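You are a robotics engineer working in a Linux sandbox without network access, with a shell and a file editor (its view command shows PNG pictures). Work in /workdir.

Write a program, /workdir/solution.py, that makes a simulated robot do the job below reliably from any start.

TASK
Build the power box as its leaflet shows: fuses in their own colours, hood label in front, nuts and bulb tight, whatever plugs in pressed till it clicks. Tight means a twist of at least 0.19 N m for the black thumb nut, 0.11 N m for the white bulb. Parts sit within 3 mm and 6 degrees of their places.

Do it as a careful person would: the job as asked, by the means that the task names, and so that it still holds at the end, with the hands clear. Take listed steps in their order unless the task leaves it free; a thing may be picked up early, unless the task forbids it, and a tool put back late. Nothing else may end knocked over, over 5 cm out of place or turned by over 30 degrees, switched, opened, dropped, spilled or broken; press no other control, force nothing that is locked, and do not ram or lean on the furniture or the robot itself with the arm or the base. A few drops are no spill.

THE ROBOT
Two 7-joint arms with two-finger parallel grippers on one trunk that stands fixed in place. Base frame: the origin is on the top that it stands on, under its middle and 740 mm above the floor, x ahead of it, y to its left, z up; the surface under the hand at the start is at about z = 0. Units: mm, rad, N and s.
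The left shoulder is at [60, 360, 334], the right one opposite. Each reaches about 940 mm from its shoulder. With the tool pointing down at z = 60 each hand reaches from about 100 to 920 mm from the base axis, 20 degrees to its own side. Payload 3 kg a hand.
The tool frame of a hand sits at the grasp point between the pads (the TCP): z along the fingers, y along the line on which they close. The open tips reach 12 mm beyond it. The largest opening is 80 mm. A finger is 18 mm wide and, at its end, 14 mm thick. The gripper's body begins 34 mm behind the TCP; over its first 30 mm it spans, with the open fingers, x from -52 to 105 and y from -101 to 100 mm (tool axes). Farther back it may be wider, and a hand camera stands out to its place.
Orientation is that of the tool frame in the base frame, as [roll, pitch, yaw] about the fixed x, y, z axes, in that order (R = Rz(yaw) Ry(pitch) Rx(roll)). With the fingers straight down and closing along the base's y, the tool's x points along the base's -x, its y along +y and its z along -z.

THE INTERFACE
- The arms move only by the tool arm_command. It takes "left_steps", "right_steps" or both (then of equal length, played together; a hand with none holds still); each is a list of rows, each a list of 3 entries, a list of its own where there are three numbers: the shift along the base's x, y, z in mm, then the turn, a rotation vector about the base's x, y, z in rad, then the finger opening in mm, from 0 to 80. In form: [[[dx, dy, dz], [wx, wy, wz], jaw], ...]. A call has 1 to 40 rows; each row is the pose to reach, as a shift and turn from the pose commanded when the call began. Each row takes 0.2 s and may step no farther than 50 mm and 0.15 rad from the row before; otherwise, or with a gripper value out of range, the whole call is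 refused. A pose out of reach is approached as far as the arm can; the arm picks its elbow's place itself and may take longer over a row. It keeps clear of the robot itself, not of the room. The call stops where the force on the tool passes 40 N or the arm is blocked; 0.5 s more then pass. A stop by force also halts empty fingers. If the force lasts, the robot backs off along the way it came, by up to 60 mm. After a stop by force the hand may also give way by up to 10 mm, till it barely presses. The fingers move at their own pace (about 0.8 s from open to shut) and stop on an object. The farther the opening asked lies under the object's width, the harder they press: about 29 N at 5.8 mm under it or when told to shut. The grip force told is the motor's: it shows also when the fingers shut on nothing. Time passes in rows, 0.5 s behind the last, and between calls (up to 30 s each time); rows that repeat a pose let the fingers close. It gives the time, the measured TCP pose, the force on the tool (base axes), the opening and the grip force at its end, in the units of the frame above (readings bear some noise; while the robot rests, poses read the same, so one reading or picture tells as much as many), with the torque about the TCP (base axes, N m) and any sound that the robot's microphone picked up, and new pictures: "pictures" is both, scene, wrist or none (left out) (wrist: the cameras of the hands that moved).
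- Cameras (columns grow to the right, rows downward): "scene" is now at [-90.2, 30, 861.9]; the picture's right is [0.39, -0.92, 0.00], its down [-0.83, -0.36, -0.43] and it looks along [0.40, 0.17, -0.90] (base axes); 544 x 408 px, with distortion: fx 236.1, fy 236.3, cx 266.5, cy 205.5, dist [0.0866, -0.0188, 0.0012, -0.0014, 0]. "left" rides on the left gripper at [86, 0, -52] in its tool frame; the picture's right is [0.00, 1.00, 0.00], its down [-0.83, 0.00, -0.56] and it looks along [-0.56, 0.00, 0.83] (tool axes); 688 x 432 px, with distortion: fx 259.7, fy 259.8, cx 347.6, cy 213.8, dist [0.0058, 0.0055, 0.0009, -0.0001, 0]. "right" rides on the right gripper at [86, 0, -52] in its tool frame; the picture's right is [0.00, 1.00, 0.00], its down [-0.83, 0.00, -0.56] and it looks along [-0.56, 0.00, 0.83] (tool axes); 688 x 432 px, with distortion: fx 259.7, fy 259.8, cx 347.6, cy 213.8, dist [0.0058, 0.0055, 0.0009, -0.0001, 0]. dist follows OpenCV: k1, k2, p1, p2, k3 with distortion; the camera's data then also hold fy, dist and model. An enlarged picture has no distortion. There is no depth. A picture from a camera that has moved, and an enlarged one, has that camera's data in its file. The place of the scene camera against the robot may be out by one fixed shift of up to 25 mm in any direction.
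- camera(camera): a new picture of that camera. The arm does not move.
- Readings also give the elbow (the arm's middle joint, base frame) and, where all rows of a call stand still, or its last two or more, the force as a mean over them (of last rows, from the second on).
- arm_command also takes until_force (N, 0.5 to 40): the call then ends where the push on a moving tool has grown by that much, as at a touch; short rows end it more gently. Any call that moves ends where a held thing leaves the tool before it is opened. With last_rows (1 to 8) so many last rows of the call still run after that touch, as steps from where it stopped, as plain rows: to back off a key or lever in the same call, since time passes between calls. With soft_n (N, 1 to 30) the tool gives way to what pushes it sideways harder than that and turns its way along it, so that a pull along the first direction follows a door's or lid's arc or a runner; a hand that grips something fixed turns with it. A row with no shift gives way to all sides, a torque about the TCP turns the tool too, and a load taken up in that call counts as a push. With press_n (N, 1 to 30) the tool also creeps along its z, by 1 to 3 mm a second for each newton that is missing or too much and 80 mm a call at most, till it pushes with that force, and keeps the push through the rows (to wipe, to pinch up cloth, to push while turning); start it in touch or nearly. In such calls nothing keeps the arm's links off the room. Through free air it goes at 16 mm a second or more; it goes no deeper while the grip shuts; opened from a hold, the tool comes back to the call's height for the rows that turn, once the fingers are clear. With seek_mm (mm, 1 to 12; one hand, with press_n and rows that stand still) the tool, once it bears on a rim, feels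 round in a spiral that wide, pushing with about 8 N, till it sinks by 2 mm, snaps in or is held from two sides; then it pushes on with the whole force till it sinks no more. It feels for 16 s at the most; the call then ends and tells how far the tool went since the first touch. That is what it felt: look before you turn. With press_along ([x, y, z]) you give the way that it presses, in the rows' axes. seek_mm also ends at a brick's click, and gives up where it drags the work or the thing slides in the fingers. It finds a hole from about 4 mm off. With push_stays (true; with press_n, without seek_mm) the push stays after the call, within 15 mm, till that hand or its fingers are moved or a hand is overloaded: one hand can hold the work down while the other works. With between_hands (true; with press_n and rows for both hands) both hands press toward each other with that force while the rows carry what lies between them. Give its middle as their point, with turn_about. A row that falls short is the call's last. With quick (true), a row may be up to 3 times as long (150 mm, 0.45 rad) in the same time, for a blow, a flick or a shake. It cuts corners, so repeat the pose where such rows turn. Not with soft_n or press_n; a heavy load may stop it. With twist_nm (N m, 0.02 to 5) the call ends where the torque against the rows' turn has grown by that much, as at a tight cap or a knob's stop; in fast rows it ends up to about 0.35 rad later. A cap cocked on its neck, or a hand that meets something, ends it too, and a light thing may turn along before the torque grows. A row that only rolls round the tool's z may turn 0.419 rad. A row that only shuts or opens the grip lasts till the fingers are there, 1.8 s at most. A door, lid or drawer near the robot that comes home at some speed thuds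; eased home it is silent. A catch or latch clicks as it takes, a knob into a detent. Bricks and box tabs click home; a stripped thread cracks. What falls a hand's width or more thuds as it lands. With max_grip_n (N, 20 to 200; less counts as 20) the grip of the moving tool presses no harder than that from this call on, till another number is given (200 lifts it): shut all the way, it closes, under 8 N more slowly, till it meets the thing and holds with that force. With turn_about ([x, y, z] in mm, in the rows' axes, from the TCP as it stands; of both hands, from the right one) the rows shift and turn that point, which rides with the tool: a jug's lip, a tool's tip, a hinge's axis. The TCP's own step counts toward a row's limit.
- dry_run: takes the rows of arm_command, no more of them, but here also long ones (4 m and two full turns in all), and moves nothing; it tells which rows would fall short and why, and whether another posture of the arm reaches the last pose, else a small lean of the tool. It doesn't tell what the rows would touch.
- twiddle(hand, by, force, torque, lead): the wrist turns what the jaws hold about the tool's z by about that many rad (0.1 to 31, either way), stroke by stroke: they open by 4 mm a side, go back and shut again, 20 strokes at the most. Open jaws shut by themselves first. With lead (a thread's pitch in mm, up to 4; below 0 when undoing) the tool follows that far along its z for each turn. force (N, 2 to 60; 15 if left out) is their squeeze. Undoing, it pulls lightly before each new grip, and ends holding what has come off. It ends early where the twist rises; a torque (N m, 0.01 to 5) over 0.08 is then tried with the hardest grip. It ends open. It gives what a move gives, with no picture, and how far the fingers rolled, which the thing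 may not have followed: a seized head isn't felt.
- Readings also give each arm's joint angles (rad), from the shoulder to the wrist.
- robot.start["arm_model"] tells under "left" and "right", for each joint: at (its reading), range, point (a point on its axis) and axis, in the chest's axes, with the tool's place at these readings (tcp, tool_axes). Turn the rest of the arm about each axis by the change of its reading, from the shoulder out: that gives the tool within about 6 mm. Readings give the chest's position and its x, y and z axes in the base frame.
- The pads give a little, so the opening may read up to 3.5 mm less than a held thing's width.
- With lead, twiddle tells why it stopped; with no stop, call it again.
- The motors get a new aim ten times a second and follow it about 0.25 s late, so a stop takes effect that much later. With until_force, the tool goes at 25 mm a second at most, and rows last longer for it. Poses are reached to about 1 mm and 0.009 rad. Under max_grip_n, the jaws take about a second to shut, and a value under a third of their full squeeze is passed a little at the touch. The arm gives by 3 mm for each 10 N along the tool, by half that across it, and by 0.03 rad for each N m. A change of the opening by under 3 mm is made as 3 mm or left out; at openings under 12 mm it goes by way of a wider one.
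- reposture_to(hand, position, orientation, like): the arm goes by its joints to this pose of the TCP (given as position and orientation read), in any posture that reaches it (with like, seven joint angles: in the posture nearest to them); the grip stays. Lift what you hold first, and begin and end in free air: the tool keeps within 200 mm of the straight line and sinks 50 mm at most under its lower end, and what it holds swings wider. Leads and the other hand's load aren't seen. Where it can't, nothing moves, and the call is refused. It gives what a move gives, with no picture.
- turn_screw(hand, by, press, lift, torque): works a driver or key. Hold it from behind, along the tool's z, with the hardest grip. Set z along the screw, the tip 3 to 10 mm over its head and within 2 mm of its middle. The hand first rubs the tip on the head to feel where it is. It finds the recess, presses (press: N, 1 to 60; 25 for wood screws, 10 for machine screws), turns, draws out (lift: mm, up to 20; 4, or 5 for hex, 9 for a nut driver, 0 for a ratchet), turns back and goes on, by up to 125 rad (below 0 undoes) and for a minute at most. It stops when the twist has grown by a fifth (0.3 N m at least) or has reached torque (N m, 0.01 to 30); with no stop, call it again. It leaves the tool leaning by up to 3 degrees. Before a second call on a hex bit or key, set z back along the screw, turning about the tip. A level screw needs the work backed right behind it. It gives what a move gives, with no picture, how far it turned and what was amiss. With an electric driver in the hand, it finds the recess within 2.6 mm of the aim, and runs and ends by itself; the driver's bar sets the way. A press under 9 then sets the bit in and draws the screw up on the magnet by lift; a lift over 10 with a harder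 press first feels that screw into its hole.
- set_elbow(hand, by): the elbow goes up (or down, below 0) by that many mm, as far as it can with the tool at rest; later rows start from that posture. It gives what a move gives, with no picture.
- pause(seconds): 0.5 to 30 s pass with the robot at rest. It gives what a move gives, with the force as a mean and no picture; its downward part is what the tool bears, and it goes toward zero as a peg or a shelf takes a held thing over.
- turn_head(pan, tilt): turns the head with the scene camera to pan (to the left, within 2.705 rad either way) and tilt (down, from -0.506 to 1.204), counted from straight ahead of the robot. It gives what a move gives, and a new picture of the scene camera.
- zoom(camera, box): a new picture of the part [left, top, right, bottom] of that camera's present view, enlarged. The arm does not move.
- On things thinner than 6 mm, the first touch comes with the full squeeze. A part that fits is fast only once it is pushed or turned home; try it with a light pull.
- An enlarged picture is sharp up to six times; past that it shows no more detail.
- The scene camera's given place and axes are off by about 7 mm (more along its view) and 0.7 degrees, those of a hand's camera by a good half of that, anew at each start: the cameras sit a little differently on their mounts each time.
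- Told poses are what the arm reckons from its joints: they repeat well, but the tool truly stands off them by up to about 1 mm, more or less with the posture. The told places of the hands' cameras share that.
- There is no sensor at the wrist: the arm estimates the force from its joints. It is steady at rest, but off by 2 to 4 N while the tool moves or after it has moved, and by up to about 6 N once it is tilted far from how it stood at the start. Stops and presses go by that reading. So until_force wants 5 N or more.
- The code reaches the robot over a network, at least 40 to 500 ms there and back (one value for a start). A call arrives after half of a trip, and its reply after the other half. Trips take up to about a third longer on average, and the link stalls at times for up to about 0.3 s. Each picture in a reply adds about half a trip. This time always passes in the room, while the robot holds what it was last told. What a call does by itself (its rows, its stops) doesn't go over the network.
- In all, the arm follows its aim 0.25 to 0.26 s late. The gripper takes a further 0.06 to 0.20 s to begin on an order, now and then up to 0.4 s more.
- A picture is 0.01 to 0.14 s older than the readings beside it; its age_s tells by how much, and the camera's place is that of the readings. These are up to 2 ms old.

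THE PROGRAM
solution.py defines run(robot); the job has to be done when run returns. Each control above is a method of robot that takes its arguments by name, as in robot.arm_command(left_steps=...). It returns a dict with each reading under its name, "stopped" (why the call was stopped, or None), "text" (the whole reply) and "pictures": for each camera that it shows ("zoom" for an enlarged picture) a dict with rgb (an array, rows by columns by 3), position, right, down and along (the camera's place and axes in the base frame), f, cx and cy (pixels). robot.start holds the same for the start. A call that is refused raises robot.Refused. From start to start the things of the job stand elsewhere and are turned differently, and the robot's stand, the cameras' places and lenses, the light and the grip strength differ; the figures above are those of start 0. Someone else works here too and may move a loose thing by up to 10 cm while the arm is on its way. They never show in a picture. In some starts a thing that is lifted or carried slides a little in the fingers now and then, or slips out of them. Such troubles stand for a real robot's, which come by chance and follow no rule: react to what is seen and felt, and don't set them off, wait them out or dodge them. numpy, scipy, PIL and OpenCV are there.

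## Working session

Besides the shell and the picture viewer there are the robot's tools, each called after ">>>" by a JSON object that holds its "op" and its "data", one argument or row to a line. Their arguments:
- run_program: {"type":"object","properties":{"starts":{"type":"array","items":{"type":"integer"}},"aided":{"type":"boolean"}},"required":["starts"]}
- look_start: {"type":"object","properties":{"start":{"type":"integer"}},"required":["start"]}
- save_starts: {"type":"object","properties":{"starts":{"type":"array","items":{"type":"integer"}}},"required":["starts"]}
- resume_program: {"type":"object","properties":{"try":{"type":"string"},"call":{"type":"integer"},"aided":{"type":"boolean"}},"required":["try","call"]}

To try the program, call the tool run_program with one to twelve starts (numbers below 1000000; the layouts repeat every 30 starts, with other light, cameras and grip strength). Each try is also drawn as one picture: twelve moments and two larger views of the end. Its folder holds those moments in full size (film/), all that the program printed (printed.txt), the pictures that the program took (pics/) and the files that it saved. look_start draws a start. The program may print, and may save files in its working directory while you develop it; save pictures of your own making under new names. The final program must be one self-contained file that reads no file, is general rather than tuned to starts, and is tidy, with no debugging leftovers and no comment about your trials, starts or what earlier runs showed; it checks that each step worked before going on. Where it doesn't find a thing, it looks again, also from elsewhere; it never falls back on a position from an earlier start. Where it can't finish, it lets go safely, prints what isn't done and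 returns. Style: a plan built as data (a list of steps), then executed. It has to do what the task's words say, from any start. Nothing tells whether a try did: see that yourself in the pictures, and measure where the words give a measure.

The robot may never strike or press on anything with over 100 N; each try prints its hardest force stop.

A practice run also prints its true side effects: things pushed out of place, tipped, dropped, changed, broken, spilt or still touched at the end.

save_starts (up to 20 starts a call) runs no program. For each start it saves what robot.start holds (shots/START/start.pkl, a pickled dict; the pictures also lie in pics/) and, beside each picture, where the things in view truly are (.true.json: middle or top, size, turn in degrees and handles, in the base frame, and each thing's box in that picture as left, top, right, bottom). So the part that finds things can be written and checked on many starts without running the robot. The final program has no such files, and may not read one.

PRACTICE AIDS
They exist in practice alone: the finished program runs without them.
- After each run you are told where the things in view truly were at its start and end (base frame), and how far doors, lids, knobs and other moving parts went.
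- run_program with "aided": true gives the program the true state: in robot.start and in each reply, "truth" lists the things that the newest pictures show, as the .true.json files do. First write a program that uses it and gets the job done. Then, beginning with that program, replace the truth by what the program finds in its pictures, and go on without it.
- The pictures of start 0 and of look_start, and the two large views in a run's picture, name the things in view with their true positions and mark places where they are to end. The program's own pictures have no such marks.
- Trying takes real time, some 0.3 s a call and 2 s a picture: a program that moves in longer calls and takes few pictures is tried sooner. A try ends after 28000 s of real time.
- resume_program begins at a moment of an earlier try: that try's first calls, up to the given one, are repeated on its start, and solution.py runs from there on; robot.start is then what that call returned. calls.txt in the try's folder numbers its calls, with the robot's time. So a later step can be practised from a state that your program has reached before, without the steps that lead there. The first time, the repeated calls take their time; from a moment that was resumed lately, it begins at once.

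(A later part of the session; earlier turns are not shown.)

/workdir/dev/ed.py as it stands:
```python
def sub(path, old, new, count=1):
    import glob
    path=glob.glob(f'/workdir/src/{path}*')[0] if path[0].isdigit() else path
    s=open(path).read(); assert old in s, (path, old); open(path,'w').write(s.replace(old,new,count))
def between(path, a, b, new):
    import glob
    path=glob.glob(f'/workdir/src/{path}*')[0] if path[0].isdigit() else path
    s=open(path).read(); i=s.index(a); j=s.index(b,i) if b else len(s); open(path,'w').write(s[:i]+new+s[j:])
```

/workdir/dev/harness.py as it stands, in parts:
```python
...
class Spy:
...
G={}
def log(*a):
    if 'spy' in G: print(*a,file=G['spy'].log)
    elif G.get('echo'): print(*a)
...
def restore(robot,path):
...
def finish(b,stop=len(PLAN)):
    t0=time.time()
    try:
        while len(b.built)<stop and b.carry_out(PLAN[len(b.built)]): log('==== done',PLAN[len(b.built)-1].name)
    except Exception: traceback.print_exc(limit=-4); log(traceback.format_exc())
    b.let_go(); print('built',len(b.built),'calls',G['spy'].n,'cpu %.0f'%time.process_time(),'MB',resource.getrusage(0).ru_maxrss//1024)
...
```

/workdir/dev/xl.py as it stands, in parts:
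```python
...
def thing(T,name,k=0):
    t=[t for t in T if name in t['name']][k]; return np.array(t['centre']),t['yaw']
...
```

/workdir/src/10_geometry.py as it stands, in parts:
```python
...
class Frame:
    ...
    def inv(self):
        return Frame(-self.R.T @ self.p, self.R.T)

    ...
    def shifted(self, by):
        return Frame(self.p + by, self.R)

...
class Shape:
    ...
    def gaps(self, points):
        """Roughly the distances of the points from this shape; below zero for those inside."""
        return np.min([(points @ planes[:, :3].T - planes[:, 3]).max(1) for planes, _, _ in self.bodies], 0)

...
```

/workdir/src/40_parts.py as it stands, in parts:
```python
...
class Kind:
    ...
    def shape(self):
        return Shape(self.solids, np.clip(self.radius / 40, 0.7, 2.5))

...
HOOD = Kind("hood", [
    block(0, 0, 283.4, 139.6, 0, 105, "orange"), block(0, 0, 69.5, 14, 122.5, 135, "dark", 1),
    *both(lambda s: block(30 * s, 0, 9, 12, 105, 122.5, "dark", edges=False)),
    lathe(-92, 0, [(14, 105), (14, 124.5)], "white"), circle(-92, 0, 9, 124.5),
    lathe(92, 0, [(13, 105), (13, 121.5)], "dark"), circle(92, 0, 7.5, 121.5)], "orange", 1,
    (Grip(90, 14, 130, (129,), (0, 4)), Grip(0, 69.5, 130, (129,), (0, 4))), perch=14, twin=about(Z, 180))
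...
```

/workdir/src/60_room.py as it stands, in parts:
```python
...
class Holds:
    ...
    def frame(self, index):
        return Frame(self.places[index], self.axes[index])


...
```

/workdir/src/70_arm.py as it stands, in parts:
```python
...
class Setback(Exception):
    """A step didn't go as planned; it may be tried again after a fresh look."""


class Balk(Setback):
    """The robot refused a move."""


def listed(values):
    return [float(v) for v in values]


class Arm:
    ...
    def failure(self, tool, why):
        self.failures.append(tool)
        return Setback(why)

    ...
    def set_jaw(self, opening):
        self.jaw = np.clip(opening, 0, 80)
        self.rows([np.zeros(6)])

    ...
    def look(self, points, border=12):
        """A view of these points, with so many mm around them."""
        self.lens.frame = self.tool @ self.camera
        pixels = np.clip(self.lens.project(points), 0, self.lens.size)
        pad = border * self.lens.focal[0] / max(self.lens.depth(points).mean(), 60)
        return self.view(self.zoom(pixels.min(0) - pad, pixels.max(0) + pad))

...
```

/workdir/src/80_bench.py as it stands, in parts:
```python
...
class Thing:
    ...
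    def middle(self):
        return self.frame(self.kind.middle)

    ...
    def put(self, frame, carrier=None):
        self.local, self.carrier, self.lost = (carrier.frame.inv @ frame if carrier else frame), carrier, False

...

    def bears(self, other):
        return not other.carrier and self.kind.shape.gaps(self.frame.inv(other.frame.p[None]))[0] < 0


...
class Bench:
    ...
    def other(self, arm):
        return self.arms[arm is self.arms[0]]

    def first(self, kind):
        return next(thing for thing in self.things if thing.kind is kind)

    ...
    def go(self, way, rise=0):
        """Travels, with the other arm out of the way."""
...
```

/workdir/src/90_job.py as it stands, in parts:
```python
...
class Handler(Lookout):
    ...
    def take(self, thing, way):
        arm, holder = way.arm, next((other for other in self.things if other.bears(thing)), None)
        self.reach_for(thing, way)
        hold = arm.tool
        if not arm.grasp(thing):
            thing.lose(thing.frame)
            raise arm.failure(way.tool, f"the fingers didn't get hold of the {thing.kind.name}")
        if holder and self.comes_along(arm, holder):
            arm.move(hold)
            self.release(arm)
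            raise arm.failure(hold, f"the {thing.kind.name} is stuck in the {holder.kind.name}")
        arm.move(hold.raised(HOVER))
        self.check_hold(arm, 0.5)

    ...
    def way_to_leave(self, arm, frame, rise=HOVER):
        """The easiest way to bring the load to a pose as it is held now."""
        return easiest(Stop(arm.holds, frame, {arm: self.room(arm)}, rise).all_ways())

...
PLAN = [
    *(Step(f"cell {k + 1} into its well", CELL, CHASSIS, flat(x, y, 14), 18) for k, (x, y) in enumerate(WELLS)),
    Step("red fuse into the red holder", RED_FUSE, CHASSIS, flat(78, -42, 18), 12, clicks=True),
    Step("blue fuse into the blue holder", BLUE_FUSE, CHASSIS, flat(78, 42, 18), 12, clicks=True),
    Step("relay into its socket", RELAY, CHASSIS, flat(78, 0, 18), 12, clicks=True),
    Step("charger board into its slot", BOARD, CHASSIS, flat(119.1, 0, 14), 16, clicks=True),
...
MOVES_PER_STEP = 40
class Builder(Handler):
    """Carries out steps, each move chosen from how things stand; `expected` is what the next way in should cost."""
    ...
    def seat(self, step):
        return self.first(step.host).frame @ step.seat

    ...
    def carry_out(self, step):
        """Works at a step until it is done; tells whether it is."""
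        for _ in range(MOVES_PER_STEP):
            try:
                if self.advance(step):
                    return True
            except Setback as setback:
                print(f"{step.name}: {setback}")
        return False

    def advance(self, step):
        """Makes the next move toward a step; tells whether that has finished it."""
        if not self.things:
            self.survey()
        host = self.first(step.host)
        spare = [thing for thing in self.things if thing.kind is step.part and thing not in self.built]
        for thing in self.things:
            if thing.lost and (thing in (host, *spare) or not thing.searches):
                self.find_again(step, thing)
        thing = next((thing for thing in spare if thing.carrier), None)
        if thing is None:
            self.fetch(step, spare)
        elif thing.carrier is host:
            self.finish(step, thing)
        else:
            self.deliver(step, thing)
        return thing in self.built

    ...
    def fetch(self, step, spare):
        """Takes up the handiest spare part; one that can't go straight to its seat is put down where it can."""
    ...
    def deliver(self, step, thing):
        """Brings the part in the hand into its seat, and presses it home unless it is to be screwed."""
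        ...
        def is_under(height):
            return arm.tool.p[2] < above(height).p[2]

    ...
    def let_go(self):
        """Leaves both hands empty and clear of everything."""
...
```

```bash
cd /workdir && cat src/50_search.py; sed -n '/^# Choosing grasps/,$p' src/60_room.py
```

```text
# ---------------------------------------------------------------------------
# Finding things
# ---------------------------------------------------------------------------

RESTING = 0.35


def table_colour(view):
    """The colour of the table in a view of most of it."""
    pixels = view.project(np.mgrid[0:550:10, -400:400:10, 0:1].reshape(3, -1).T)
    columns, rows = pixels[view.inside(pixels)].astype(int).T
    return np.median(view.rgb[rows, columns], 0)


def suitabilities(rgb, table):
    """How well pixels suit each of COLOURS, judged against the table's colour."""
    def suitability(bounds):
        inside = [np.minimum(f - low, high - f) / soft for f, (low, high), soft in zip(features, bounds, (0.04, 0.04, 0.12))]
        return np.clip(np.minimum.reduce(inside), -1, 1)

    logs = np.log((rgb + np.float32(8)) / np.float32(table + 8))
    features = logs[..., 0] - logs[..., 1], logs[..., 2] - logs[..., 1], logs.max(-1)
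    maps, black = {colour: suitability(bounds) for colour, bounds in COLOURS.items()}, suitability(BLACK)
    for colour, also in (("dark", black), ("green", np.minimum(black, 0.4)), ("print", np.minimum(-maps["table"], 0.15))):
        maps[colour] = np.maximum(maps[colour], also)
    return list(maps.values())


class Tints:
    """How well each pixel of a view suits each of COLOURS, from -1 to 1; 0 where the fingers are in the way."""

    TAKEN = -0.3

    def __init__(self, view, table):
        self.view, self.reserved = view, np.zeros(view.rgb.shape[:2], bool)
        self.maps, smooth = np.zeros((len(COLOURS), *view.rgb.shape[:2]), np.float16), cv2.GaussianBlur(view.rgb, (3, 3), 0)
        for top in range(0, len(smooth), 64):
            self.maps[:, top:top + 64] = suitabilities(smooth[top:top + 64], table)
        self.maps[:, view.rgb.max(-1) == 0] = 0
        for shape, frame in view.screens:
            for solid in shape.solids:
                self.maps[(slice(None), *self.cover(frame(solid.rings), 1.5))] = 0

    def of(self, colour):
        return self.maps[list(COLOURS).index(colour)]

    def cover(self, corners, margin):
        """Rows and columns of the pixels on a convex body, or up to `margin` mm beside it."""
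        points = self.view.before(corners.reshape(-1, 3))
        if len(points) == 0:
            return np.zeros((2, 0), int)
        hull = cv2.convexHull(np.round(self.view.project(points)).astype(np.int32))
        mask = np.zeros(self.maps.shape[1:], np.uint8)
        cv2.fillConvexPoly(mask, hull, 1)
        cv2.polylines(mask, [hull], True, 1, 1 + int(2 * margin * self.view.focal[0] / max(self.view.depth(points).mean(), 50)))
        x, y, wide, high = cv2.boundingRect(mask)
        rows, columns = np.nonzero(mask[y:y + high, x:x + wide])
        return rows + y, columns + x

    def reserve(self, corners):
        """Keeps the pixels on a body in the search, whatever lies around it."""
        self.reserved[tuple(self.cover(corners, 3))] = True

    def explain(self, solids, frame):
        """Takes the pixels that these solids account for out of the search for other things."""
        for solid in (s for s in solids if s.colour):
            rows, columns = self.cover(frame(solid.rings), 8 if solid.colour == "card" else 3)
            own = ~self.reserved[rows, columns]
            if solid.colour in COLOURS:
                own &= self.of(solid.colour)[rows, columns] > -0.9
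            rows, columns = rows[own], columns[own]
            self.maps[:, rows, columns] = np.where(self.maps[:, rows, columns] == 0, 0, self.TAKEN)

    def confine(self, outline):
        """Takes all that lies beyond the table out of the search."""
        inside = np.zeros(self.maps.shape[1:], bool)
        inside[tuple(self.cover(np.c_[outline, np.zeros(4)], 0))] = True
        self.maps[:, ~inside] = np.minimum(self.maps[:, ~inside], 0)

    def at(self, colours, points):
        pixels = self.view.project(points) + 0.5
        inside = self.view.inside(pixels)
        pixels = np.where(inside[..., None], pixels, 0).astype(int)
        return self.maps[colours, pixels[..., 1], pixels[..., 0]] * inside

    def around(self, colour, points, radius):
        """The mean suitability for a colour within about `radius` mm of each point."""
        shrink = max(1, round(radius * self.view.focal[0] / self.view.depth(points).mean() / 2))
        small = cv2.resize(np.maximum(np.float32(self.of(colour)), 0), None, fx=1 / shrink, fy=1 / shrink,
                           interpolation=cv2.INTER_AREA)
        pixels = self.view.project(points)
        columns, rows = np.clip(pixels / shrink, 0, np.array(small.shape[::-1]) - 1).astype(int).T
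        return cv2.GaussianBlur(small, (0, 0), 1.2)[rows, columns] * self.view.inside(pixels)

    def agreement(self, kind, places, axes):
        """For many poses of a kind: the area that shows in its colours less that which doesn't, and all that shows."""
        points, normals, colours = kind.paint
        points = placed(points, places, axes)
        rays = self.view.frame.p - points
        facing = np.maximum(0, np.einsum("npi,npi->np", rays, normals @ axes.transpose(0, 2, 1)))
        facing *= self.view.frame.p[2] ** 2 * np.einsum("npi,npi->np", rays, rays) ** -1.5
        values = self.at(colours, points)
        return (facing * values).sum(1), (facing * (values != 0)).sum(1)


def table_outline(tints):
    """The table's corners, from where its colour shows."""
    grid = np.mgrid[-150:900:10, -1100:1100:10, 0:1][..., 0].transpose(1, 2, 0)
    shows = np.any([t.at(0, grid) > 0 for t in tints], 0)
    labels, count = ndimage.label(ndimage.binary_dilation(ndimage.binary_opening(shows, iterations=2)))
    sizes = np.bincount(labels[labels > 0])
    return cv2.boxPoints(cv2.minAreaRect(grid[sizes[labels] > 0.08 * sizes.max()][:, :2].astype(np.float32)))


def within(outline, points, margin=0):
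    """Which points lie inside a rectangle by at least the margin."""
    sides = outline[[1, 3]] - outline[0]
    along = (points[..., :2] - outline[0]) @ unit(sides).T
    return ((along > margin) & (along < np.linalg.norm(sides, axis=1) - margin)).all(-1)


def peaks(kind, tints, spots, heights, count):
    """The points over the spots, at these heights, around which a kind's main colour shows most."""
    grid = np.vstack([np.c_[spots, np.full(len(spots), z)] for z in heights])
    heat = sum(t.around(kind.colour, grid, kind.radius / 3) for t in tints)
    for _ in range(count):
        best = grid[heat.argmax()]
        heat[np.linalg.norm((grid - best) * (1, 1, 0.5), axis=1) < 0.7 * kind.radius] = -np.inf
        yield best


def colour_pose(kind, tints, hearts, turns, levels):
    """The pose that covers a kind's colours best, sought from each of the places with each of the turns.

    With `levels` it only turns about the vertical, and its lowest point stays between those two heights."""
    def best_of(hearts, axes):
        places = hearts - axes @ kind.heart
        low = (axes[..., 2, :] @ kind.skin.T).min(-1) + places[..., 2]
        lift = (np.clip(low, *(levels or (0, np.inf))) - low)[..., None] * Z
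        scores = sum(t.agreement(kind, (places + lift).reshape(-1, 3), axes.reshape(-1, 3, 3))[0] for t in tints)
        best = np.arange(len(low)), scores.reshape(low.shape).argmax(1)
        return (hearts + lift)[best], axes[best], scores.reshape(low.shape)[best]

    hearts, axes = np.broadcast_arrays(np.array(hearts)[:, None, :, None], np.array(turns))
    hearts, axes, scores = best_of(hearts[..., 0], axes)
    rng, free = np.random.default_rng(0), (0, 0, 1) if levels else (1, 1, 1)
    for size, keep in zip(np.geomspace(2, 0.06, 14), (12, 8, 6, 4, 3, 3, 2, 2, 2, 2, 2, 2, 2, 2)):
        top = np.argsort(-scores)[:keep]
        steps = rng.normal(size=(len(top), 50, 6)) * np.linspace(0, size, 50)[:, None]
        spins = Rotation.from_rotvec(steps[..., 3:].reshape(-1, 3) * free * 0.3).as_matrix().reshape(len(top), 50, 3, 3)
        hearts, axes, scores = best_of(hearts[top, None] + steps[..., :3] * kind.radius / 4, spins @ axes[top, None])
    best = scores.argmax()
    return Frame(hearts[best] - axes[best] @ kind.heart, axes[best])


def quarter_turns(kind, tints, pose):
    """The pose, and those of its quarter turns about the vertical that the colours can't tell from it."""
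    heart, kept = pose(kind.heart), []
    poses = [Frame(heart, about(Z, yaw)) @ pose.shifted(-heart) for yaw in (0, 180, 90, 270)]
    areas = sum(t.agreement(kind, *stacked(poses))[0] for t in tints)
    for turned, area in zip(poses, areas):
        if not kept or (area > 0.7 * areas[0] and not any(kind.alike(turned, other, 7) for other in kept)):
            kept.append(kind.plain(turned))
    return kept


def settled(kind, pose, tints, others):
    """An upright pose, slid along the line of sight until it stands on the table or in a holder that is near."""
    held = any(shape.gaps(frame.inv([(*pose.p[:2], 5)]))[0] < 0 for shape, frame in others)
    sight, drop = pose(kind.middle) - np.mean([t.view.frame.p for t in tints], 0), pose.p[2] - kind.perch * held
    return pose.shifted(-sight * drop / sight[2]) if pose.R[2, 2] > 0.99 and abs(drop) < kind.perch + 2 else pose


def lain(kind, pose):
    """A pose that is nearly one of lying on the table, made exactly so; any other is only kept from sinking in."""
    for R, spin in itertools.product(kind.lying, kind.spins[:1 if kind.symmetry == ROUND else None]):
        up = kind.plain(pose).R @ (R @ spin.R)[2]
        if angle_between(up, Z) < 9 and kind.lowest(pose) < 3:
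            return kind.resting(*pose(kind.middle)[:2], turn(np.cross(up, Z)) @ pose.R)
    return pose.raised(max(0, -1.5 - kind.lowest(pose)))


def guesses(kind, tints, spots, others):
    """Poses worth a closer look, each with its doubt."""
    shift, everywhere = 2 + kind.radius / 60, []
    for R in (np.eye(3), *kind.lying):
        height, perch = (R @ kind.heart)[2] - kind.lowest(Frame(R=R)), kind.perch * (R[2, 2] == 1)
        turns = [about(Z, yaw) @ R for yaw in np.arange(0, 360, 12)]
        everywhere += turns
        cov = doubt((shift, shift, RESTING), (0.5 + perch / 6, 0.5 + perch / 6, 1 + 60 * shift / kind.radius))
        pose = colour_pose(kind, tints, list(peaks(kind, tints, spots, [height + perch / 2], 5)), turns, (0, perch))
        for turned in quarter_turns(kind, tints, pose):
            yield settled(kind, turned, tints, others), cov
    if kind.grips:
        hearts = list(peaks(kind, tints, spots, np.arange(10, 125, 14), 4))
        yield kind.plain(colour_pose(kind, tints, hearts, everywhere, None)), doubt(shift, 5)


def usualness(kind, frame):
    """A bonus for standing upright, none for lying in a known way, and a penalty for any other pose."""
    if np.abs(kind.lowest(frame) - (0, kind.perch)).min() > max(2, kind.radius / 35):
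        return -0.08
    slopes = np.abs(np.arccos(np.clip([R[2, 2] for R in (frame.R, np.eye(3), *kind.lying)], -1, 1)))
    like = np.abs(slopes[1:] - slopes[0]) < 0.09
    return 0.08 if like[0] else 0.0 if like.any() else -0.08


@dataclass
class Find:
    """A pose, how much its edges and all of it look like the thing (1 at best), and the edges and area that it explains."""
    frame: Frame
    support: float
    likeness: float
    evidence: np.ndarray
    bonus: float


def appraise(kind, tints, others, pose, cov, bonus=0.0):
    """Fits a pose to each view by itself, as the cameras don't quite agree."""
    fits = [fit_edges([(kind.shape, t.view)], pose, cov, others) for t in tints]
    area, shown = sum(np.ravel(t.agreement(kind, *stacked([fit.frame]))) for t, fit in zip(tints, fits))
    found, length = np.array([fit.support * fit.shown for fit in fits]) + 1e-6, sum(fit.shown for fit in fits)
    frame = pose.nudged(np.average([pose.step_to(fit.frame) for fit in fits], 0, found))
    support = found.sum() / max(length, 25)
    likeness = 0.5 * support + 0.5 * area / max(shown, 0.12 * len(kind.paint[0]))
    return Find(frame, support, likeness, np.array([found.sum() - 0.3 * length, area]), bonus + usualness(kind, frame))


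def likeliest(finds):
    most = 1 + np.abs([find.evidence for find in finds]).max(0)
    return max(finds, key=lambda find: 0.5 * find.likeness + 0.35 * (find.evidence / most).sum() + find.bonus)


def search(kind, tints, spots, others, expected=(), rounds=3):
    """The likeliest find of a kind near the spots; `expected` may hold more guesses."""
    finds = [appraise(kind, tints, others, *guess) for guess in (*expected, *guesses(kind, tints, spots, others))]
    best = likeliest(finds)
    if kind.twin is not None:
        best = likeliest([*finds, appraise(kind, tints, others, kind.twin_of(best.frame), doubt(1 + kind.radius / 60, 1))])
    if kind.grips and best.support < 0.55:
        best = likeliest([best, appraise(kind, tints, others, best.frame, doubt(4, 5, pivot=best.frame.R @ kind.middle))])
    best.frame = lain(kind, best.frame)
    spots = spots[np.linalg.norm(spots - best.frame(kind.heart)[:2], axis=1) > 40]
    if best.likeness > 0.55 or rounds == 1 or len(spots) == 0:
        return best
    return max(best, search(kind, tints, spots, others, (), rounds - 1), key=lambda find: find.likeness + find.bonus)
# Choosing grasps
# ---------------------------------------------------------------------------

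JAW_ROOM = 6
HOVER = 50
HAND_OVER = 7


def possible_holds(kind, slanted):
    """Yields (tool frame within the part's, opening, price) for the holds from above, and those at a slant if asked."""
    for rank, grip in enumerate(kind.grips):
        stations = [(0, 0, grip.height, 0, 0.0)] + [
            (pitch, roll, height, depth, 3 + abs(pitch) / 60 + abs(roll) / 40 + 0.3 * k + depth / 10)
            for pitch in np.arange(-172.5, 181, 7.5) for roll in grip.rolls
            for k, height in enumerate(grip.slanted) for depth in grip.depths if slanted]
        for (pitch, roll, height, depth, price), flip in itertools.product(stations, (0, 180)[:1 + kind.symmetry % 2]):
            R = about(Z, grip.across + 90 + flip) @ about(Y, 180 + pitch) @ about(Z, roll)
            hold = Frame(height * Z - depth * R[:, 2], R)
            area = (kind.shape.gaps(hold(PAD + (grip.width / 2 - 1) * Y)) < 0).sum() if price else np.inf
            if area > 6 and PALM.gaps(hold.inv(kind.skin)).min() > 3 and kind.shape.gaps(hold(finger_skin(grip.width + 3))).min() > 1:
                yield hold, grip.width + JAW_ROOM, price + 1.2 * rank + 40 / area


class Holds:
    """Holds on a kind of part, each with all those that differ from it only by the part's symmetry.

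    Within such a family, one hold may end a transfer that another one began."""

    def __init__(self, kind, holds):
        frames, jaws, prices = zip(*holds)
        self.kind, self.price = kind, np.array(prices)
        self.places, self.axes = stacked([spin @ hold for hold in frames for spin in kind.spins])
        self.family = np.arange(len(self.places)) // kind.symmetry
        self.jaw = np.array(jaws)[self.family]

    def frame(self, index):
        return Frame(self.places[index], self.axes[index])


@dataclass
class Way:
    """A pose of one arm's tool, with the posture for it and the opening of the jaws."""
    cost: float
    arm: "Arm"
    tool: Frame
    q: np.ndarray
    jaw: float

    @property
    def effort(self):
        """Its cost with that of getting there."""
        return self.cost + 0.05 * np.abs(self.q - self.arm.q).max() + 0.3 * self.arm.parked


def easiest(ways):
    return min(ways, key=lambda way: way.effort, default=None)


def ways_to(arm, room, places, axes, jaws, costs, rise, load=None):
    """A way for each of the tool poses that the arm can take and rise from, by the pose's index."""
    index = np.flatnonzero(np.isfinite(costs))
    ways = {}
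    for i, q, strain in zip(index, *postures(arm.chain, room, places[index], axes[index], rise, load)):
        if np.isfinite(strain):
            tool = Frame(places[i], axes[i])
            ways[i] = Way(costs[i] + strain + arm.reluctance(tool), arm, tool, q, np.broadcast_to(jaws, len(costs))[i])
    return ways


class Stop:
    """A part at one pose, and the holds that each arm can take on it there."""

    def __init__(self, holds, frame, rooms, rise=HOVER):
        kind, frame = holds.kind, holds.kind.plain(frame)
        self.holds, self.rooms, self.rise = holds, rooms, rise
        self.places, self.axes = frame(holds.places), frame.R @ holds.axes
        self.load = frame(kind.skin[::5]) if kind.radius > 60 else None
        usable = (np.abs(self.axes[:, 2, 1]) < (0.17 if kind.symmetry == ROUND else 0.6)) & (self.axes[:, 2, 2] < -0.2)
        self.costs, self.solved = {}, {arm: {} for arm in rooms}
        for arm, room in rooms.items():
            self.costs[arm] = cost = np.full(len(usable), np.inf)
            near = usable & (np.linalg.norm(self.places - arm.chain.shoulder, axis=1) < 960)
            for jaw in np.unique(holds.jaw[near]):
                some = near & (holds.jaw == jaw)
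                cost[some] = room.crowding(self.places[some], self.axes[some], jaw)
            eyes = self.places[near] + self.axes[near] @ arm.camera.p + 25 * Z
            cost[near] += ~room.over(np.linspace(frame(kind.middle), eyes, 12, axis=1)[:, 2:], 1.5, 0)
            cost += 1 + self.axes[:, 2, 2] + kind.radius / 50 * np.maximum(0, -self.axes[:, 2, 0] - 0.3)

    def family_costs(self, arm):
        return self.costs[arm].reshape(len(self.holds.price), -1).min(1)

    def ways(self, arm, families):
        """For each of these families the ways in which the arm can take one of its holds."""
        solved, new = self.solved[arm], [f for f in families if f not in self.solved[arm]]
        costs = np.where(np.isin(self.holds.family, new), self.costs[arm], np.inf)
        solved.update({f: [] for f in new})
        for i, way in ways_to(arm, self.rooms[arm], self.places, self.axes, self.holds.jaw, costs, self.rise, self.load).items():
            solved[self.holds.family[i]].append(way)
        return [solved[f] for f in families]

    def all_ways(self):
        return [way for arm in self.rooms for ways in self.ways(arm, range(len(self.holds.price))) for way in ways]


def stops(kind, frame, rooms, rise=HOVER):
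    """The stops at a pose by level, made when first needed: 0 with the holds from above, 1 with all holds."""
    return cache(lambda level: Stop(kind.holds[level], frame, rooms, rise))


@dataclass
class Transfer:
    cost: float = np.inf
    take: Way = None
    leave: Way = None


def best_transfer(starts, ends, bound=np.inf):
    """The cheapest transfer between the stops at two poses, if it costs less than the bound."""
    best = Transfer()
    for level in (0, 1):
        if level and min(best.cost, bound) < 4:
            break
        start, end = starts(level), ends(level)
        for arm in start.rooms:
            floor = start.holds.price + start.family_costs(arm) + end.family_costs(arm)
            order = np.argsort(floor)[:np.isfinite(floor).sum()]
            for families in np.split(order, range(24, len(order), 24)):
                if len(families) == 0 or floor[families[0]] > min(best.cost, bound) - 0.5:
                    break
                for f, takes, leaves in zip(families, start.ways(arm, families), end.ways(arm, families)):
                    for take, leave in itertools.product(takes, leaves):
                        cost = start.holds.price[f] + take.effort + leave.cost + 0.1 * np.abs(take.q - leave.q).max()
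                        if cost < min(best.cost, bound):
                            best = Transfer(cost, take, leave)
    return best


def hands_clear(tools, jaws):
    """Whether two hands clear each other, holding or just opened, and as either one draws back."""
    for (first, second), (jaw, other) in zip(itertools.permutations(tools), itertools.permutations(jaws)):
        relative = first.inv @ second
        points = relative(np.vstack([finger_skin(other), finger_skin(other - JAW_ROOM), PALM_SKIN]))
        for shift in (0, *(back * way for back in (12, 30, 60) for way in (Z, -relative.R[:, 2]))):
            fingers = (FINGER.gaps(f.inv(points + shift)).min() for f in finger_frames(jaw) + finger_frames(jaw - JAW_ROOM))
            if any(gap < 2.5 for gap in fingers) or PALM.gaps(points + shift).min() < 8:
                return False
    return True


def exchanges(holds, costs, end, taker):
    """Yields, the cheaper ones first, pairs of holds by which a part can be handed to an arm that leaves it at a stop.

    Each comes as its cost, the indices of the giver's and the taker's hold, and the taker's way to the stop."""
    onward = (end.holds.price + end.family_costs(taker))[end.holds.family]
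    first, second = np.flatnonzero(np.isfinite(costs)), np.flatnonzero(np.isfinite(onward))
    facing = holds.axes[first, :, 2] @ end.holds.axes[second, :, 2].T
    floor = np.where(facing < -0.17, costs[first, None] + onward[second] + 2 * (1 + facing), np.inf).ravel()
    variety = np.random.default_rng(len(taker.failures)).uniform(0, 3, floor.shape)
    for k in np.argsort(floor + variety)[:min(500, np.isfinite(floor).sum())]:
        i, j = first[k // len(second)], second[k % len(second)]
        if hands_clear((holds.frame(i), end.holds.frame(j)), (holds.jaw[i], end.holds.jaw[j])):
            leave = easiest(*end.ways(taker, [end.holds.family[j]]))
            if leave:
                yield HAND_OVER + end.holds.price[end.holds.family[j]] + leave.cost, i, j, leave


def best_exchange(start, end):
    """A cheap transfer between two stops in which the part changes hands."""
    best, holds = Transfer(), start.holds
    for giver, taker in itertools.permutations(start.rooms):
        for cost, i, _, leave in itertools.islice(exchanges(holds, holds.price[holds.family] + start.costs[giver], end, taker), 12):
            take = easiest(*start.ways(giver, [holds.family[i]]))
            if take and cost + holds.price[holds.family[i]] + take.effort < best.cost:
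                best = Transfer(cost + holds.price[holds.family[i]] + take.effort, take, leave)
    return best
```

```bash
cd /workdir && python - <<'E'
import sys; sys.path.insert(0,'dev')
from ed import *
sub('70','''    """A step didn't go as planned; it may be tried again after a fresh look."""

''','''    """A step didn't go as planned; it may be tried again after a fresh look."""

    toll = 1


class Jam(Setback):
    """A part won't come loose, which isn't worth many tries."""

    toll = 14

''')
sub('90','''            raise arm.failure(hold, f"the {thing.kind.name} is stuck in the {holder.kind.name}")''',
'''            arm.failures.append(hold)
            raise Jam(f"the {thing.kind.name} is stuck in the {holder.kind.name}")''')
sub('90','''        for _ in range(MOVES_PER_STEP):
            try:
                if self.advance(step):
                    return True
            except Setback as setback:
                print(f"{step.name}: {setback}")
        return False
''','''        moves = 0
        while moves < MOVES_PER_STEP:
            try:
                if self.advance(step):
                    return True
                moves += 1
            except Setback as setback:
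                print(f"{step.name}: {setback}")
                moves += setback.toll
        return False
''')
sub('90','''            self.fetch(step, spare)
''','''            self.fetch(step, list(filter(host.is_under, spare)) or spare)
''')
sub('80','''    def bears(self, other):
''','''    def is_under(self, other):
        return self.kind.shape.gaps(self.frame.inv([(*other.middle[:2], 5)]))[0] < 10

    def bears(self, other):
''')
E
cat >> dev/harness.py <<'E'
def dropping(robot,p=0.7,first=0,stop=len(PLAN),path=None):
    """lets parts fall over the host on purpose"""
    b=restore(robot,path) if path else Builder(Spy(robot))
    rng=np.random.default_rng(int(time.time()*1000)%2**31); G['maxsb']=10**6; seen=set(); deliver=Builder.deliver
    def dl(b,step,thing):
        if step.name not in seen and PLAN.index(step)>=first and rng.random()<p:
            arm=thing.carrier; seen.add(step.name)
            for _ in range(4):
                off=np.r_[rng.normal(size=2)*28,rng.uniform(0,25)]
                way=b.way_to_leave(arm,b.seat(step).shifted(off+Z*(step.rise-10)),10)
                if way: break
            if way:
                b.go(way,10); log('@@ DROP',step.name,np.round(off)); print('DROP',G['spy'].n,step.name)
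                t,arm.load=arm.load,None; arm.set_jaw(arm.opening+7); arm.load=t; t.put(t.frame,arm); arm.set_jaw(0); log('@@ not dropped')
        seen.add(step.name); return deliver(b,step,thing)
    Builder.deliver=dl; core.MOVES_PER_STEP=16
    try:
        while len(b.built)<stop:
            step=PLAN[len(b.built)]
            if b.carry_out(step): log('==== done',step.name)
            else:
                log('==== FAILED',step.name); print('FAILED',G['spy'].n,step.name); b.let_go()
                spare=[t for t in b.things if t.kind is step.part and t not in b.built]
                t=([t for t in spare if t.lost or b.first(step.host).is_under(t)] or spare)[0]; t.searches=1; b.built.append(t)
                if step.part is HOOD: break
    except Exception: traceback.print_exc(limit=-4); log(traceback.format_exc())
    b.let_go(); print('built',len(b.built),'calls',G['spy'].n)
E
cat > dev/gox.sh <<'E'
#!/bin/bash
# gox.sh 'expression' : snapshots src+dev and writes a dev solution.py that runs the expression
S=/workdir/snap/$(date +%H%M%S); mkdir -p $S/dev $S/src; cp /workdir/src/*.py $S/src; cp /workdir/dev/{core,harness,tr,mont}.py $S/dev
cat > /workdir/solution.py <<F
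import sys; sys.path.insert(0,'$S/dev')
from harness import *
def run(robot): $1
F
E
chmod +x dev/gox.sh; cp runs/051_start181/solution.py dev/solution_051.py; dev/gox.sh 'dropping(robot,0.8)'; cd dev && python -c "import harness"; grep -n "def gaps" -A8 ../src/10_geometry.py
```

```text
232:    def gaps(self, points):
233-        """Roughly the distances of the points from this shape; below zero for those inside."""
234-        return np.min([(points @ planes[:, :3].T - planes[:, 3]).max(1) for planes, _, _ in self.bodies], 0)
235-
236-    def skin(self, spacing):
237-        """Points on all faces and sharp edges, close enough together to feel for obstacles with."""
238-        cloud = np.vstack([self.corners, *(s.surface(spacing / 2)[0] for s in self.solids if not s.mark)])
239-        return cloud[np.unique(np.floor(cloud / spacing), axis=0, return_index=True)[1]]
240-
```

>>> {"op": "run_program", "data": {
  "starts": [8,9,10,12,17,22,25,26,28,203]
}}

```text
start 8: the program ran to its end; ended at 2751 s after 1858 calls; force stops 3, the hardest at 40 N; side effects: none; picture: runs/052_start8/film.png
truly, at the start (base frame, mm): power box chassis middle [206.0, 177.0, 51.0], turned 16.0 degrees; large blue cell middle [310.0, -47.0, 34.0], turned 177.0 degrees; large blue cell middle [505.0, 69.0, 34.0], turned 52.0 degrees; large blue cell middle [560.0, -164.0, 34.0], turned 35.0 degrees; large blue cell middle [133.0, -35.0, 34.0], turned -14.0 degrees; large blue cell middle [607.0, -246.0, 34.0], turned -82.0 degrees; large blue cell middle [352.0, -124.0, 34.0], turned -16.0 degrees; contact plate middle [452.0, 271.0, 9.0], turned -87.0 degrees; red fuse middle [446.0, -18.0, 25.0], turned -90.0 degrees; blue fuse middle [446.0,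 -78.0, 25.0], turned -90.0 degrees; yellow relay middle [340.0, -339.0, 20.0], turned 75.0 degrees; charger board middle [446.0, -186.0, 34.0], turned -90.0 degrees; black thumb nut middle [398.0, 89.0, 8.0], turned -92.0 degrees; black thumb nut middle [445.0, 140.0, 8.0], turned -60.0 degrees; orange hood middle [315.0, 505.0, 68.0], turned 90.0 degrees; red isolator plug middle [446.0, -238.0, 27.0], turned -90.0 degrees
truly, at the end (base frame, mm): power box chassis middle [206.0, 177.0, 51.0], turned 16.0 degrees; large blue cell middle [198.0, 202.0, 48.0], turned 103.0 degrees; large blue cell middle [175.0, 141.0, 48.0], turned 140.0 degrees; large blue cell middle [159.0, 192.0, 48.0], turned -175.0 degrees; contact plate middle [168.0, 166.0, 91.0], turned 16.0 degrees; red fuse middle [292.0, 158.0, 35.0], turned 16.0 degrees; blue fuse middle [266.0, -35.0, 5.0], turned 0.0 degrees; yellow relay middle [281.0, 198.0, 38.0], turned 16.0 degrees; charger board middle [302.0, 190.0, 43.0], turned -167.0 degrees; black thumb nut middle [135.0, 124.0, 96.0], turned -84.0 degrees; black thumb nut middle [98.0, 147.0, 95.0], turned 9.0 degrees; orange hood middle [315.0, 505.0, 68.0], turned 90.0 degrees; red isolator plug middle [446.0, -238.0, 27.0], turned -90.0 degrees; white bulb middle [308.0, -200.0, 39.0], turned -67.0 degrees
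arger board into its slot: the charger board isn't where it was
charger board into its slot: the charger board isn't where it was
charger board into its slot: the charger board is nowhere to be seen
charger board into its slot: the charger board isn't where it was
charger board into its slot: the charger board isn't where it was
charger board into its slot: the charger board is nowhere to be seen
charger board into its slot: the charger board isn't where it was
FAILED 1549 charger board into its slot
DROP 1598 thumb nut 1 onto its stud
thumb nut 1 onto its stud: the thumb nut slipped out of the fingers
thumb nut 1 onto its stud: the thumb nut is out of reach
thumb nut 2 onto its stud: the thumb nut isn't where it was
thumb nut 2 onto its stud: the thumb nut isn't where it was
thumb nut 2 onto its stud: the thumb nut isn't where it was
thumb nut 2 onto its stud: the thumb nut isn't where it was
thumb nut 2 onto its stud: the thumb nut isn't where it was
thumb nut 2 onto its stud: the thumb nut isn't where it was
thumb nut 2 onto its stud: the thumb nut isn't where it was
thumb nut 2 onto its stud: the thumb nut isn't where it was
thumb nut 2 onto its stud: the thumb nut isn't where it was
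thumb nut 2 onto its stud: there is no clear way
thumb nut 2 onto its stud: there is no clear way
thumb nut 2 onto its stud: there is no clear way
thumb nut 2 onto its stud: there is no clear way
thumb nut 2 onto its stud: there is no clear way
thumb nut 2 onto its stud: there is no clear way
thumb nut 2 onto its stud: there is no clear way
FAILED 1854 thumb nut 2 onto its stud
hood on, label in front: there is no clear way
hood on, label in front: the other arm can't make room
hood on, label in front: the other arm can't make room
hood on, label in front: the other arm can't make room
hood on, label in front: there is no clear way
hood on, label in front: the other arm can't make room
hood on, label in front: the other arm can't make room
hood on, label in front: the other arm can't make room
hood on, label in front: the other arm can't make room
hood on, label in front: there is no clear way
hood on, label in front: the other arm can't make room
hood on, label in front: the other arm can't make room
hood on, label in front: the other arm can't make room
hood on, label in front: the other arm can't make room
hood on, label in front: the other arm can't make room
hood on, label in front: the other arm can't make room
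FAILED 1855 hood on, label in front
built 14 calls 1857

start 9: the program ran to its end; ended at 4225 s after 2584 calls; force stops 3, the hardest at 40 N; side effects: none; picture: runs/052_start9/film.png
truly, at the start (base frame, mm): power box chassis middle [236.0, 118.0, 51.0], turned -86.0 degrees; large blue cell middle [115.0, 47.0, 34.0], turned 84.0 degrees; large blue cell middle [138.0, -144.0, 34.0], turned 81.0 degrees; large blue cell middle [339.0, -258.0, 34.0], turned 157.0 degrees; large blue cell middle [162.0, -212.0, 34.0], turned -7.0 degrees; large blue cell middle [392.0, -462.0, 34.0], turned -3.0 degrees; large blue cell middle [276.0, -188.0, 34.0], turned -61.0 degrees; contact plate middle [426.0, 171.0, 9.0], turned -68.0 degrees; red fuse middle [467.0, -101.0, 25.0], turned -92.0 degrees; blue fuse middle [464.0, -161.0, 25.0], turned -92.0 degrees; yellow relay middle [271.0, -116.0, 20.0], turned 164.0 degrees; charger board middle [460.0, -270.0, 34.0], turned -92.0 degrees; black thumb nut middle [470.0, 44.0, 8.0], turned -118.0 degrees; black thumb nut middle [421.0, -15.0, 8.0], turned -115.0 degrees; orange hood middle [396.0, 469.0, 68.0], turned -103.0 degrees; red isolator plug middle [346.0, -386.0, 21.0], turned -88.0 degrees
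truly, at the end (base frame, mm): power box chassis middle [237.0, 118.0, 51.0], turned -86.0 degrees; large blue cell middle [208.0, 156.0, 48.0], turned -67.0 degrees; large blue cell middle [205.0, 196.0, 48.0], turned 158.0 degrees; large blue cell middle [211.0, 117.0, 48.0], turned 69.0 degrees; contact plate middle [234.0, 159.0, 91.0], turned -86.0 degrees; blue fuse middle [287.0, 69.0, 27.0], turned -178.0 degrees; yellow relay middle [309.0, -336.0, 14.0], turned 42.0 degrees; charger board middle [245.0, 0.0, 43.0], turned -85.0 degrees; black thumb nut middle [232.0, 115.0, 96.0], turned -23.0 degrees; black thumb nut middle [229.0, 230.0, 95.0], turned -79.0 degrees; orange hood middle [78.0, 92.0, 70.0], turned -83.0 degrees; red isolator plug middle [346.0, -386.0, 21.0], turned -88.0 degrees; white bulb middle [230.0, -304.0, 39.0], turned -84.0 degrees
relay into its socket: the relay doesn't sit as it should
relay into its socket: the relay doesn't sit as it should
relay into its socket: the relay doesn't sit as it should
FAILED 1076 relay into its socket
DROP 1148 thumb nut 1 onto its stud
thumb nut 1 onto its stud: the thumb nut slipped out of the fingers
thumb nut 1 onto its stud: the thumb nut lies otherwise than was thought
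thumb nut 1 onto its stud: the thumb nut is out of reach
thumb nut 1 onto its stud: the fingers met something
thumb nut 1 onto its stud: the fingers met something
thumb nut 1 onto its stud: the fingers met something
thumb nut 2 onto its stud: the thumb nut is out of reach
thumb nut 2 onto its stud: the thumb nut is out of reach
thumb nut 2 onto its stud: the thumb nut is out of reach
thumb nut 2 onto its stud: the thumb nut is out of reach
DROP 1484 thumb nut 2 onto its stud
thumb nut 2 onto its stud: the thumb nut slipped out of the fingers
thumb nut 2 onto its stud: the thumb nut is nowhere to be seen
thumb nut 2 onto its stud: the thumb nut is nowhere to be seen
thumb nut 2 onto its stud: the thumb nut is nowhere to be seen
thumb nut 2 onto its stud: the thumb nut isn't where it was
thumb nut 2 onto its stud: the thumb nut is nowhere to be seen
thumb nut 2 onto its stud: the thumb nut is nowhere to be seen
thumb nut 2 onto its stud: the thumb nut is nowhere to be seen
thumb nut 2 onto its stud: the thumb nut is nowhere to be seen
thumb nut 2 onto its stud: the thumb nut is nowhere to be seen
thumb nut 2 onto its stud: the thumb nut is nowhere to be seen
FAILED 2088 thumb nut 2 onto its stud
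DROP 2112 hood on, label in front
hood on, label in front: the hood slipped out of the fingers
hood on, label in front: the hood isn't where it was
hood on, label in front: the hood isn't where it was
hood on, label in front: the hood isn't where it was
hood on, label in front: the hood isn't where it was
hood on, label in front: the hood is nowhere to be seen
hood on, label in front: the hood isn't where it was
hood on, label in front: the hood isn't where it was
hood on, label in front: the hood isn't where it was
hood on, label in front: the hood is nowhere to be seen
hood on, label in front: the hood isn't where it was
hood on, label in front: the hood isn't where it was
hood on, label in front: the hood is nowhere to be seen
hood on, label in front: the hood isn't where it was
hood on, label in front: the hood isn't where it was
FAILED 2576 hood on, label in front
built 14 calls 2578

start 10: the program ran to its end; ended at 4197 s after 2947 calls; force stops 6, the hardest at 40 N; side effects: bb cell was dropped, not set down; bb hood was dropped, not set down; bb cell was dropped, not set down; picture: runs/052_start10/film.png
truly, at the start (base frame, mm): power box chassis middle [300.0, 179.0, 51.0], turned -90.0 degrees; large blue cell middle [305.0, -361.0, 34.0], turned 22.0 degrees; large blue cell middle [507.0, -164.0, 34.0], turned 57.0 degrees; large blue cell middle [127.0, -230.0, 34.0], turned 94.0 degrees; large blue cell middle [187.0, 17.0, 34.0], turned -58.0 degrees; large blue cell middle [262.0, -158.0, 34.0], turned 46.0 degrees; large blue cell middle [107.0, -28.0, 34.0], turned 151.0 degrees; contact plate middle [466.0, 299.0, 9.0], turned -95.0 degrees; red fuse middle [418.0, -25.0, 25.0], turned -92.0 degrees; blue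 fuse middle [416.0, -85.0, 25.0], turned -92.0 degrees; yellow relay middle [310.0, -31.0, 20.0], turned 52.0 degrees; charger board middle [412.0, -194.0, 34.0], turned -92.0 degrees; black thumb nut middle [459.0, 107.0, 8.0], turned 65.0 degrees; black thumb nut middle [403.0, 35.0, 8.0], turned -91.0 degrees; orange hood middle [286.0, 546.0, 68.0], turned 172.0 degrees; red isolator plug middle [569.0, -225.0, 21.0], turned 146.0 degrees
truly, at the end (base frame, mm): 
te is nowhere to be seen
thumb nut 1 onto its stud: the fingers met something
DROP 1893 thumb nut 1 onto its stud
thumb nut 1 onto its stud: the thumb nut slipped out of the fingers
thumb nut 1 onto its stud: the fingers met something
DROP 2022 thumb nut 2 onto its stud
thumb nut 2 onto its stud: the thumb nut slipped out of the fingers
thumb nut 2 onto its stud: the thumb nut is out of reach
thumb nut 2 onto its stud: the thumb nut is out of reach
thumb nut 2 onto its stud: the thumb nut is out of reach
thumb nut 2 onto its stud: the thumb nut is out of reach
thumb nut 2 onto its stud: the thumb nut is out of reach
thumb nut 2 onto its stud: the thumb nut is out of reach
thumb nut 2 onto its stud: the thumb nut is out of reach
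thumb nut 2 onto its stud: the thumb nut isn't where it was
thumb nut 2 onto its stud: the thumb nut is out of reach
thumb nut 2 onto its stud: the thumb nut is out of reach
thumb nut 2 onto its stud: the thumb nut is out of reach
thumb nut 2 onto its stud: the thumb nut is out of reach
thumb nut 2 onto its stud: the thumb nut is out of reach
thumb nut 2 onto its stud: the thumb nut is out of reach
FAILED 2286 thumb nut 2 onto its stud
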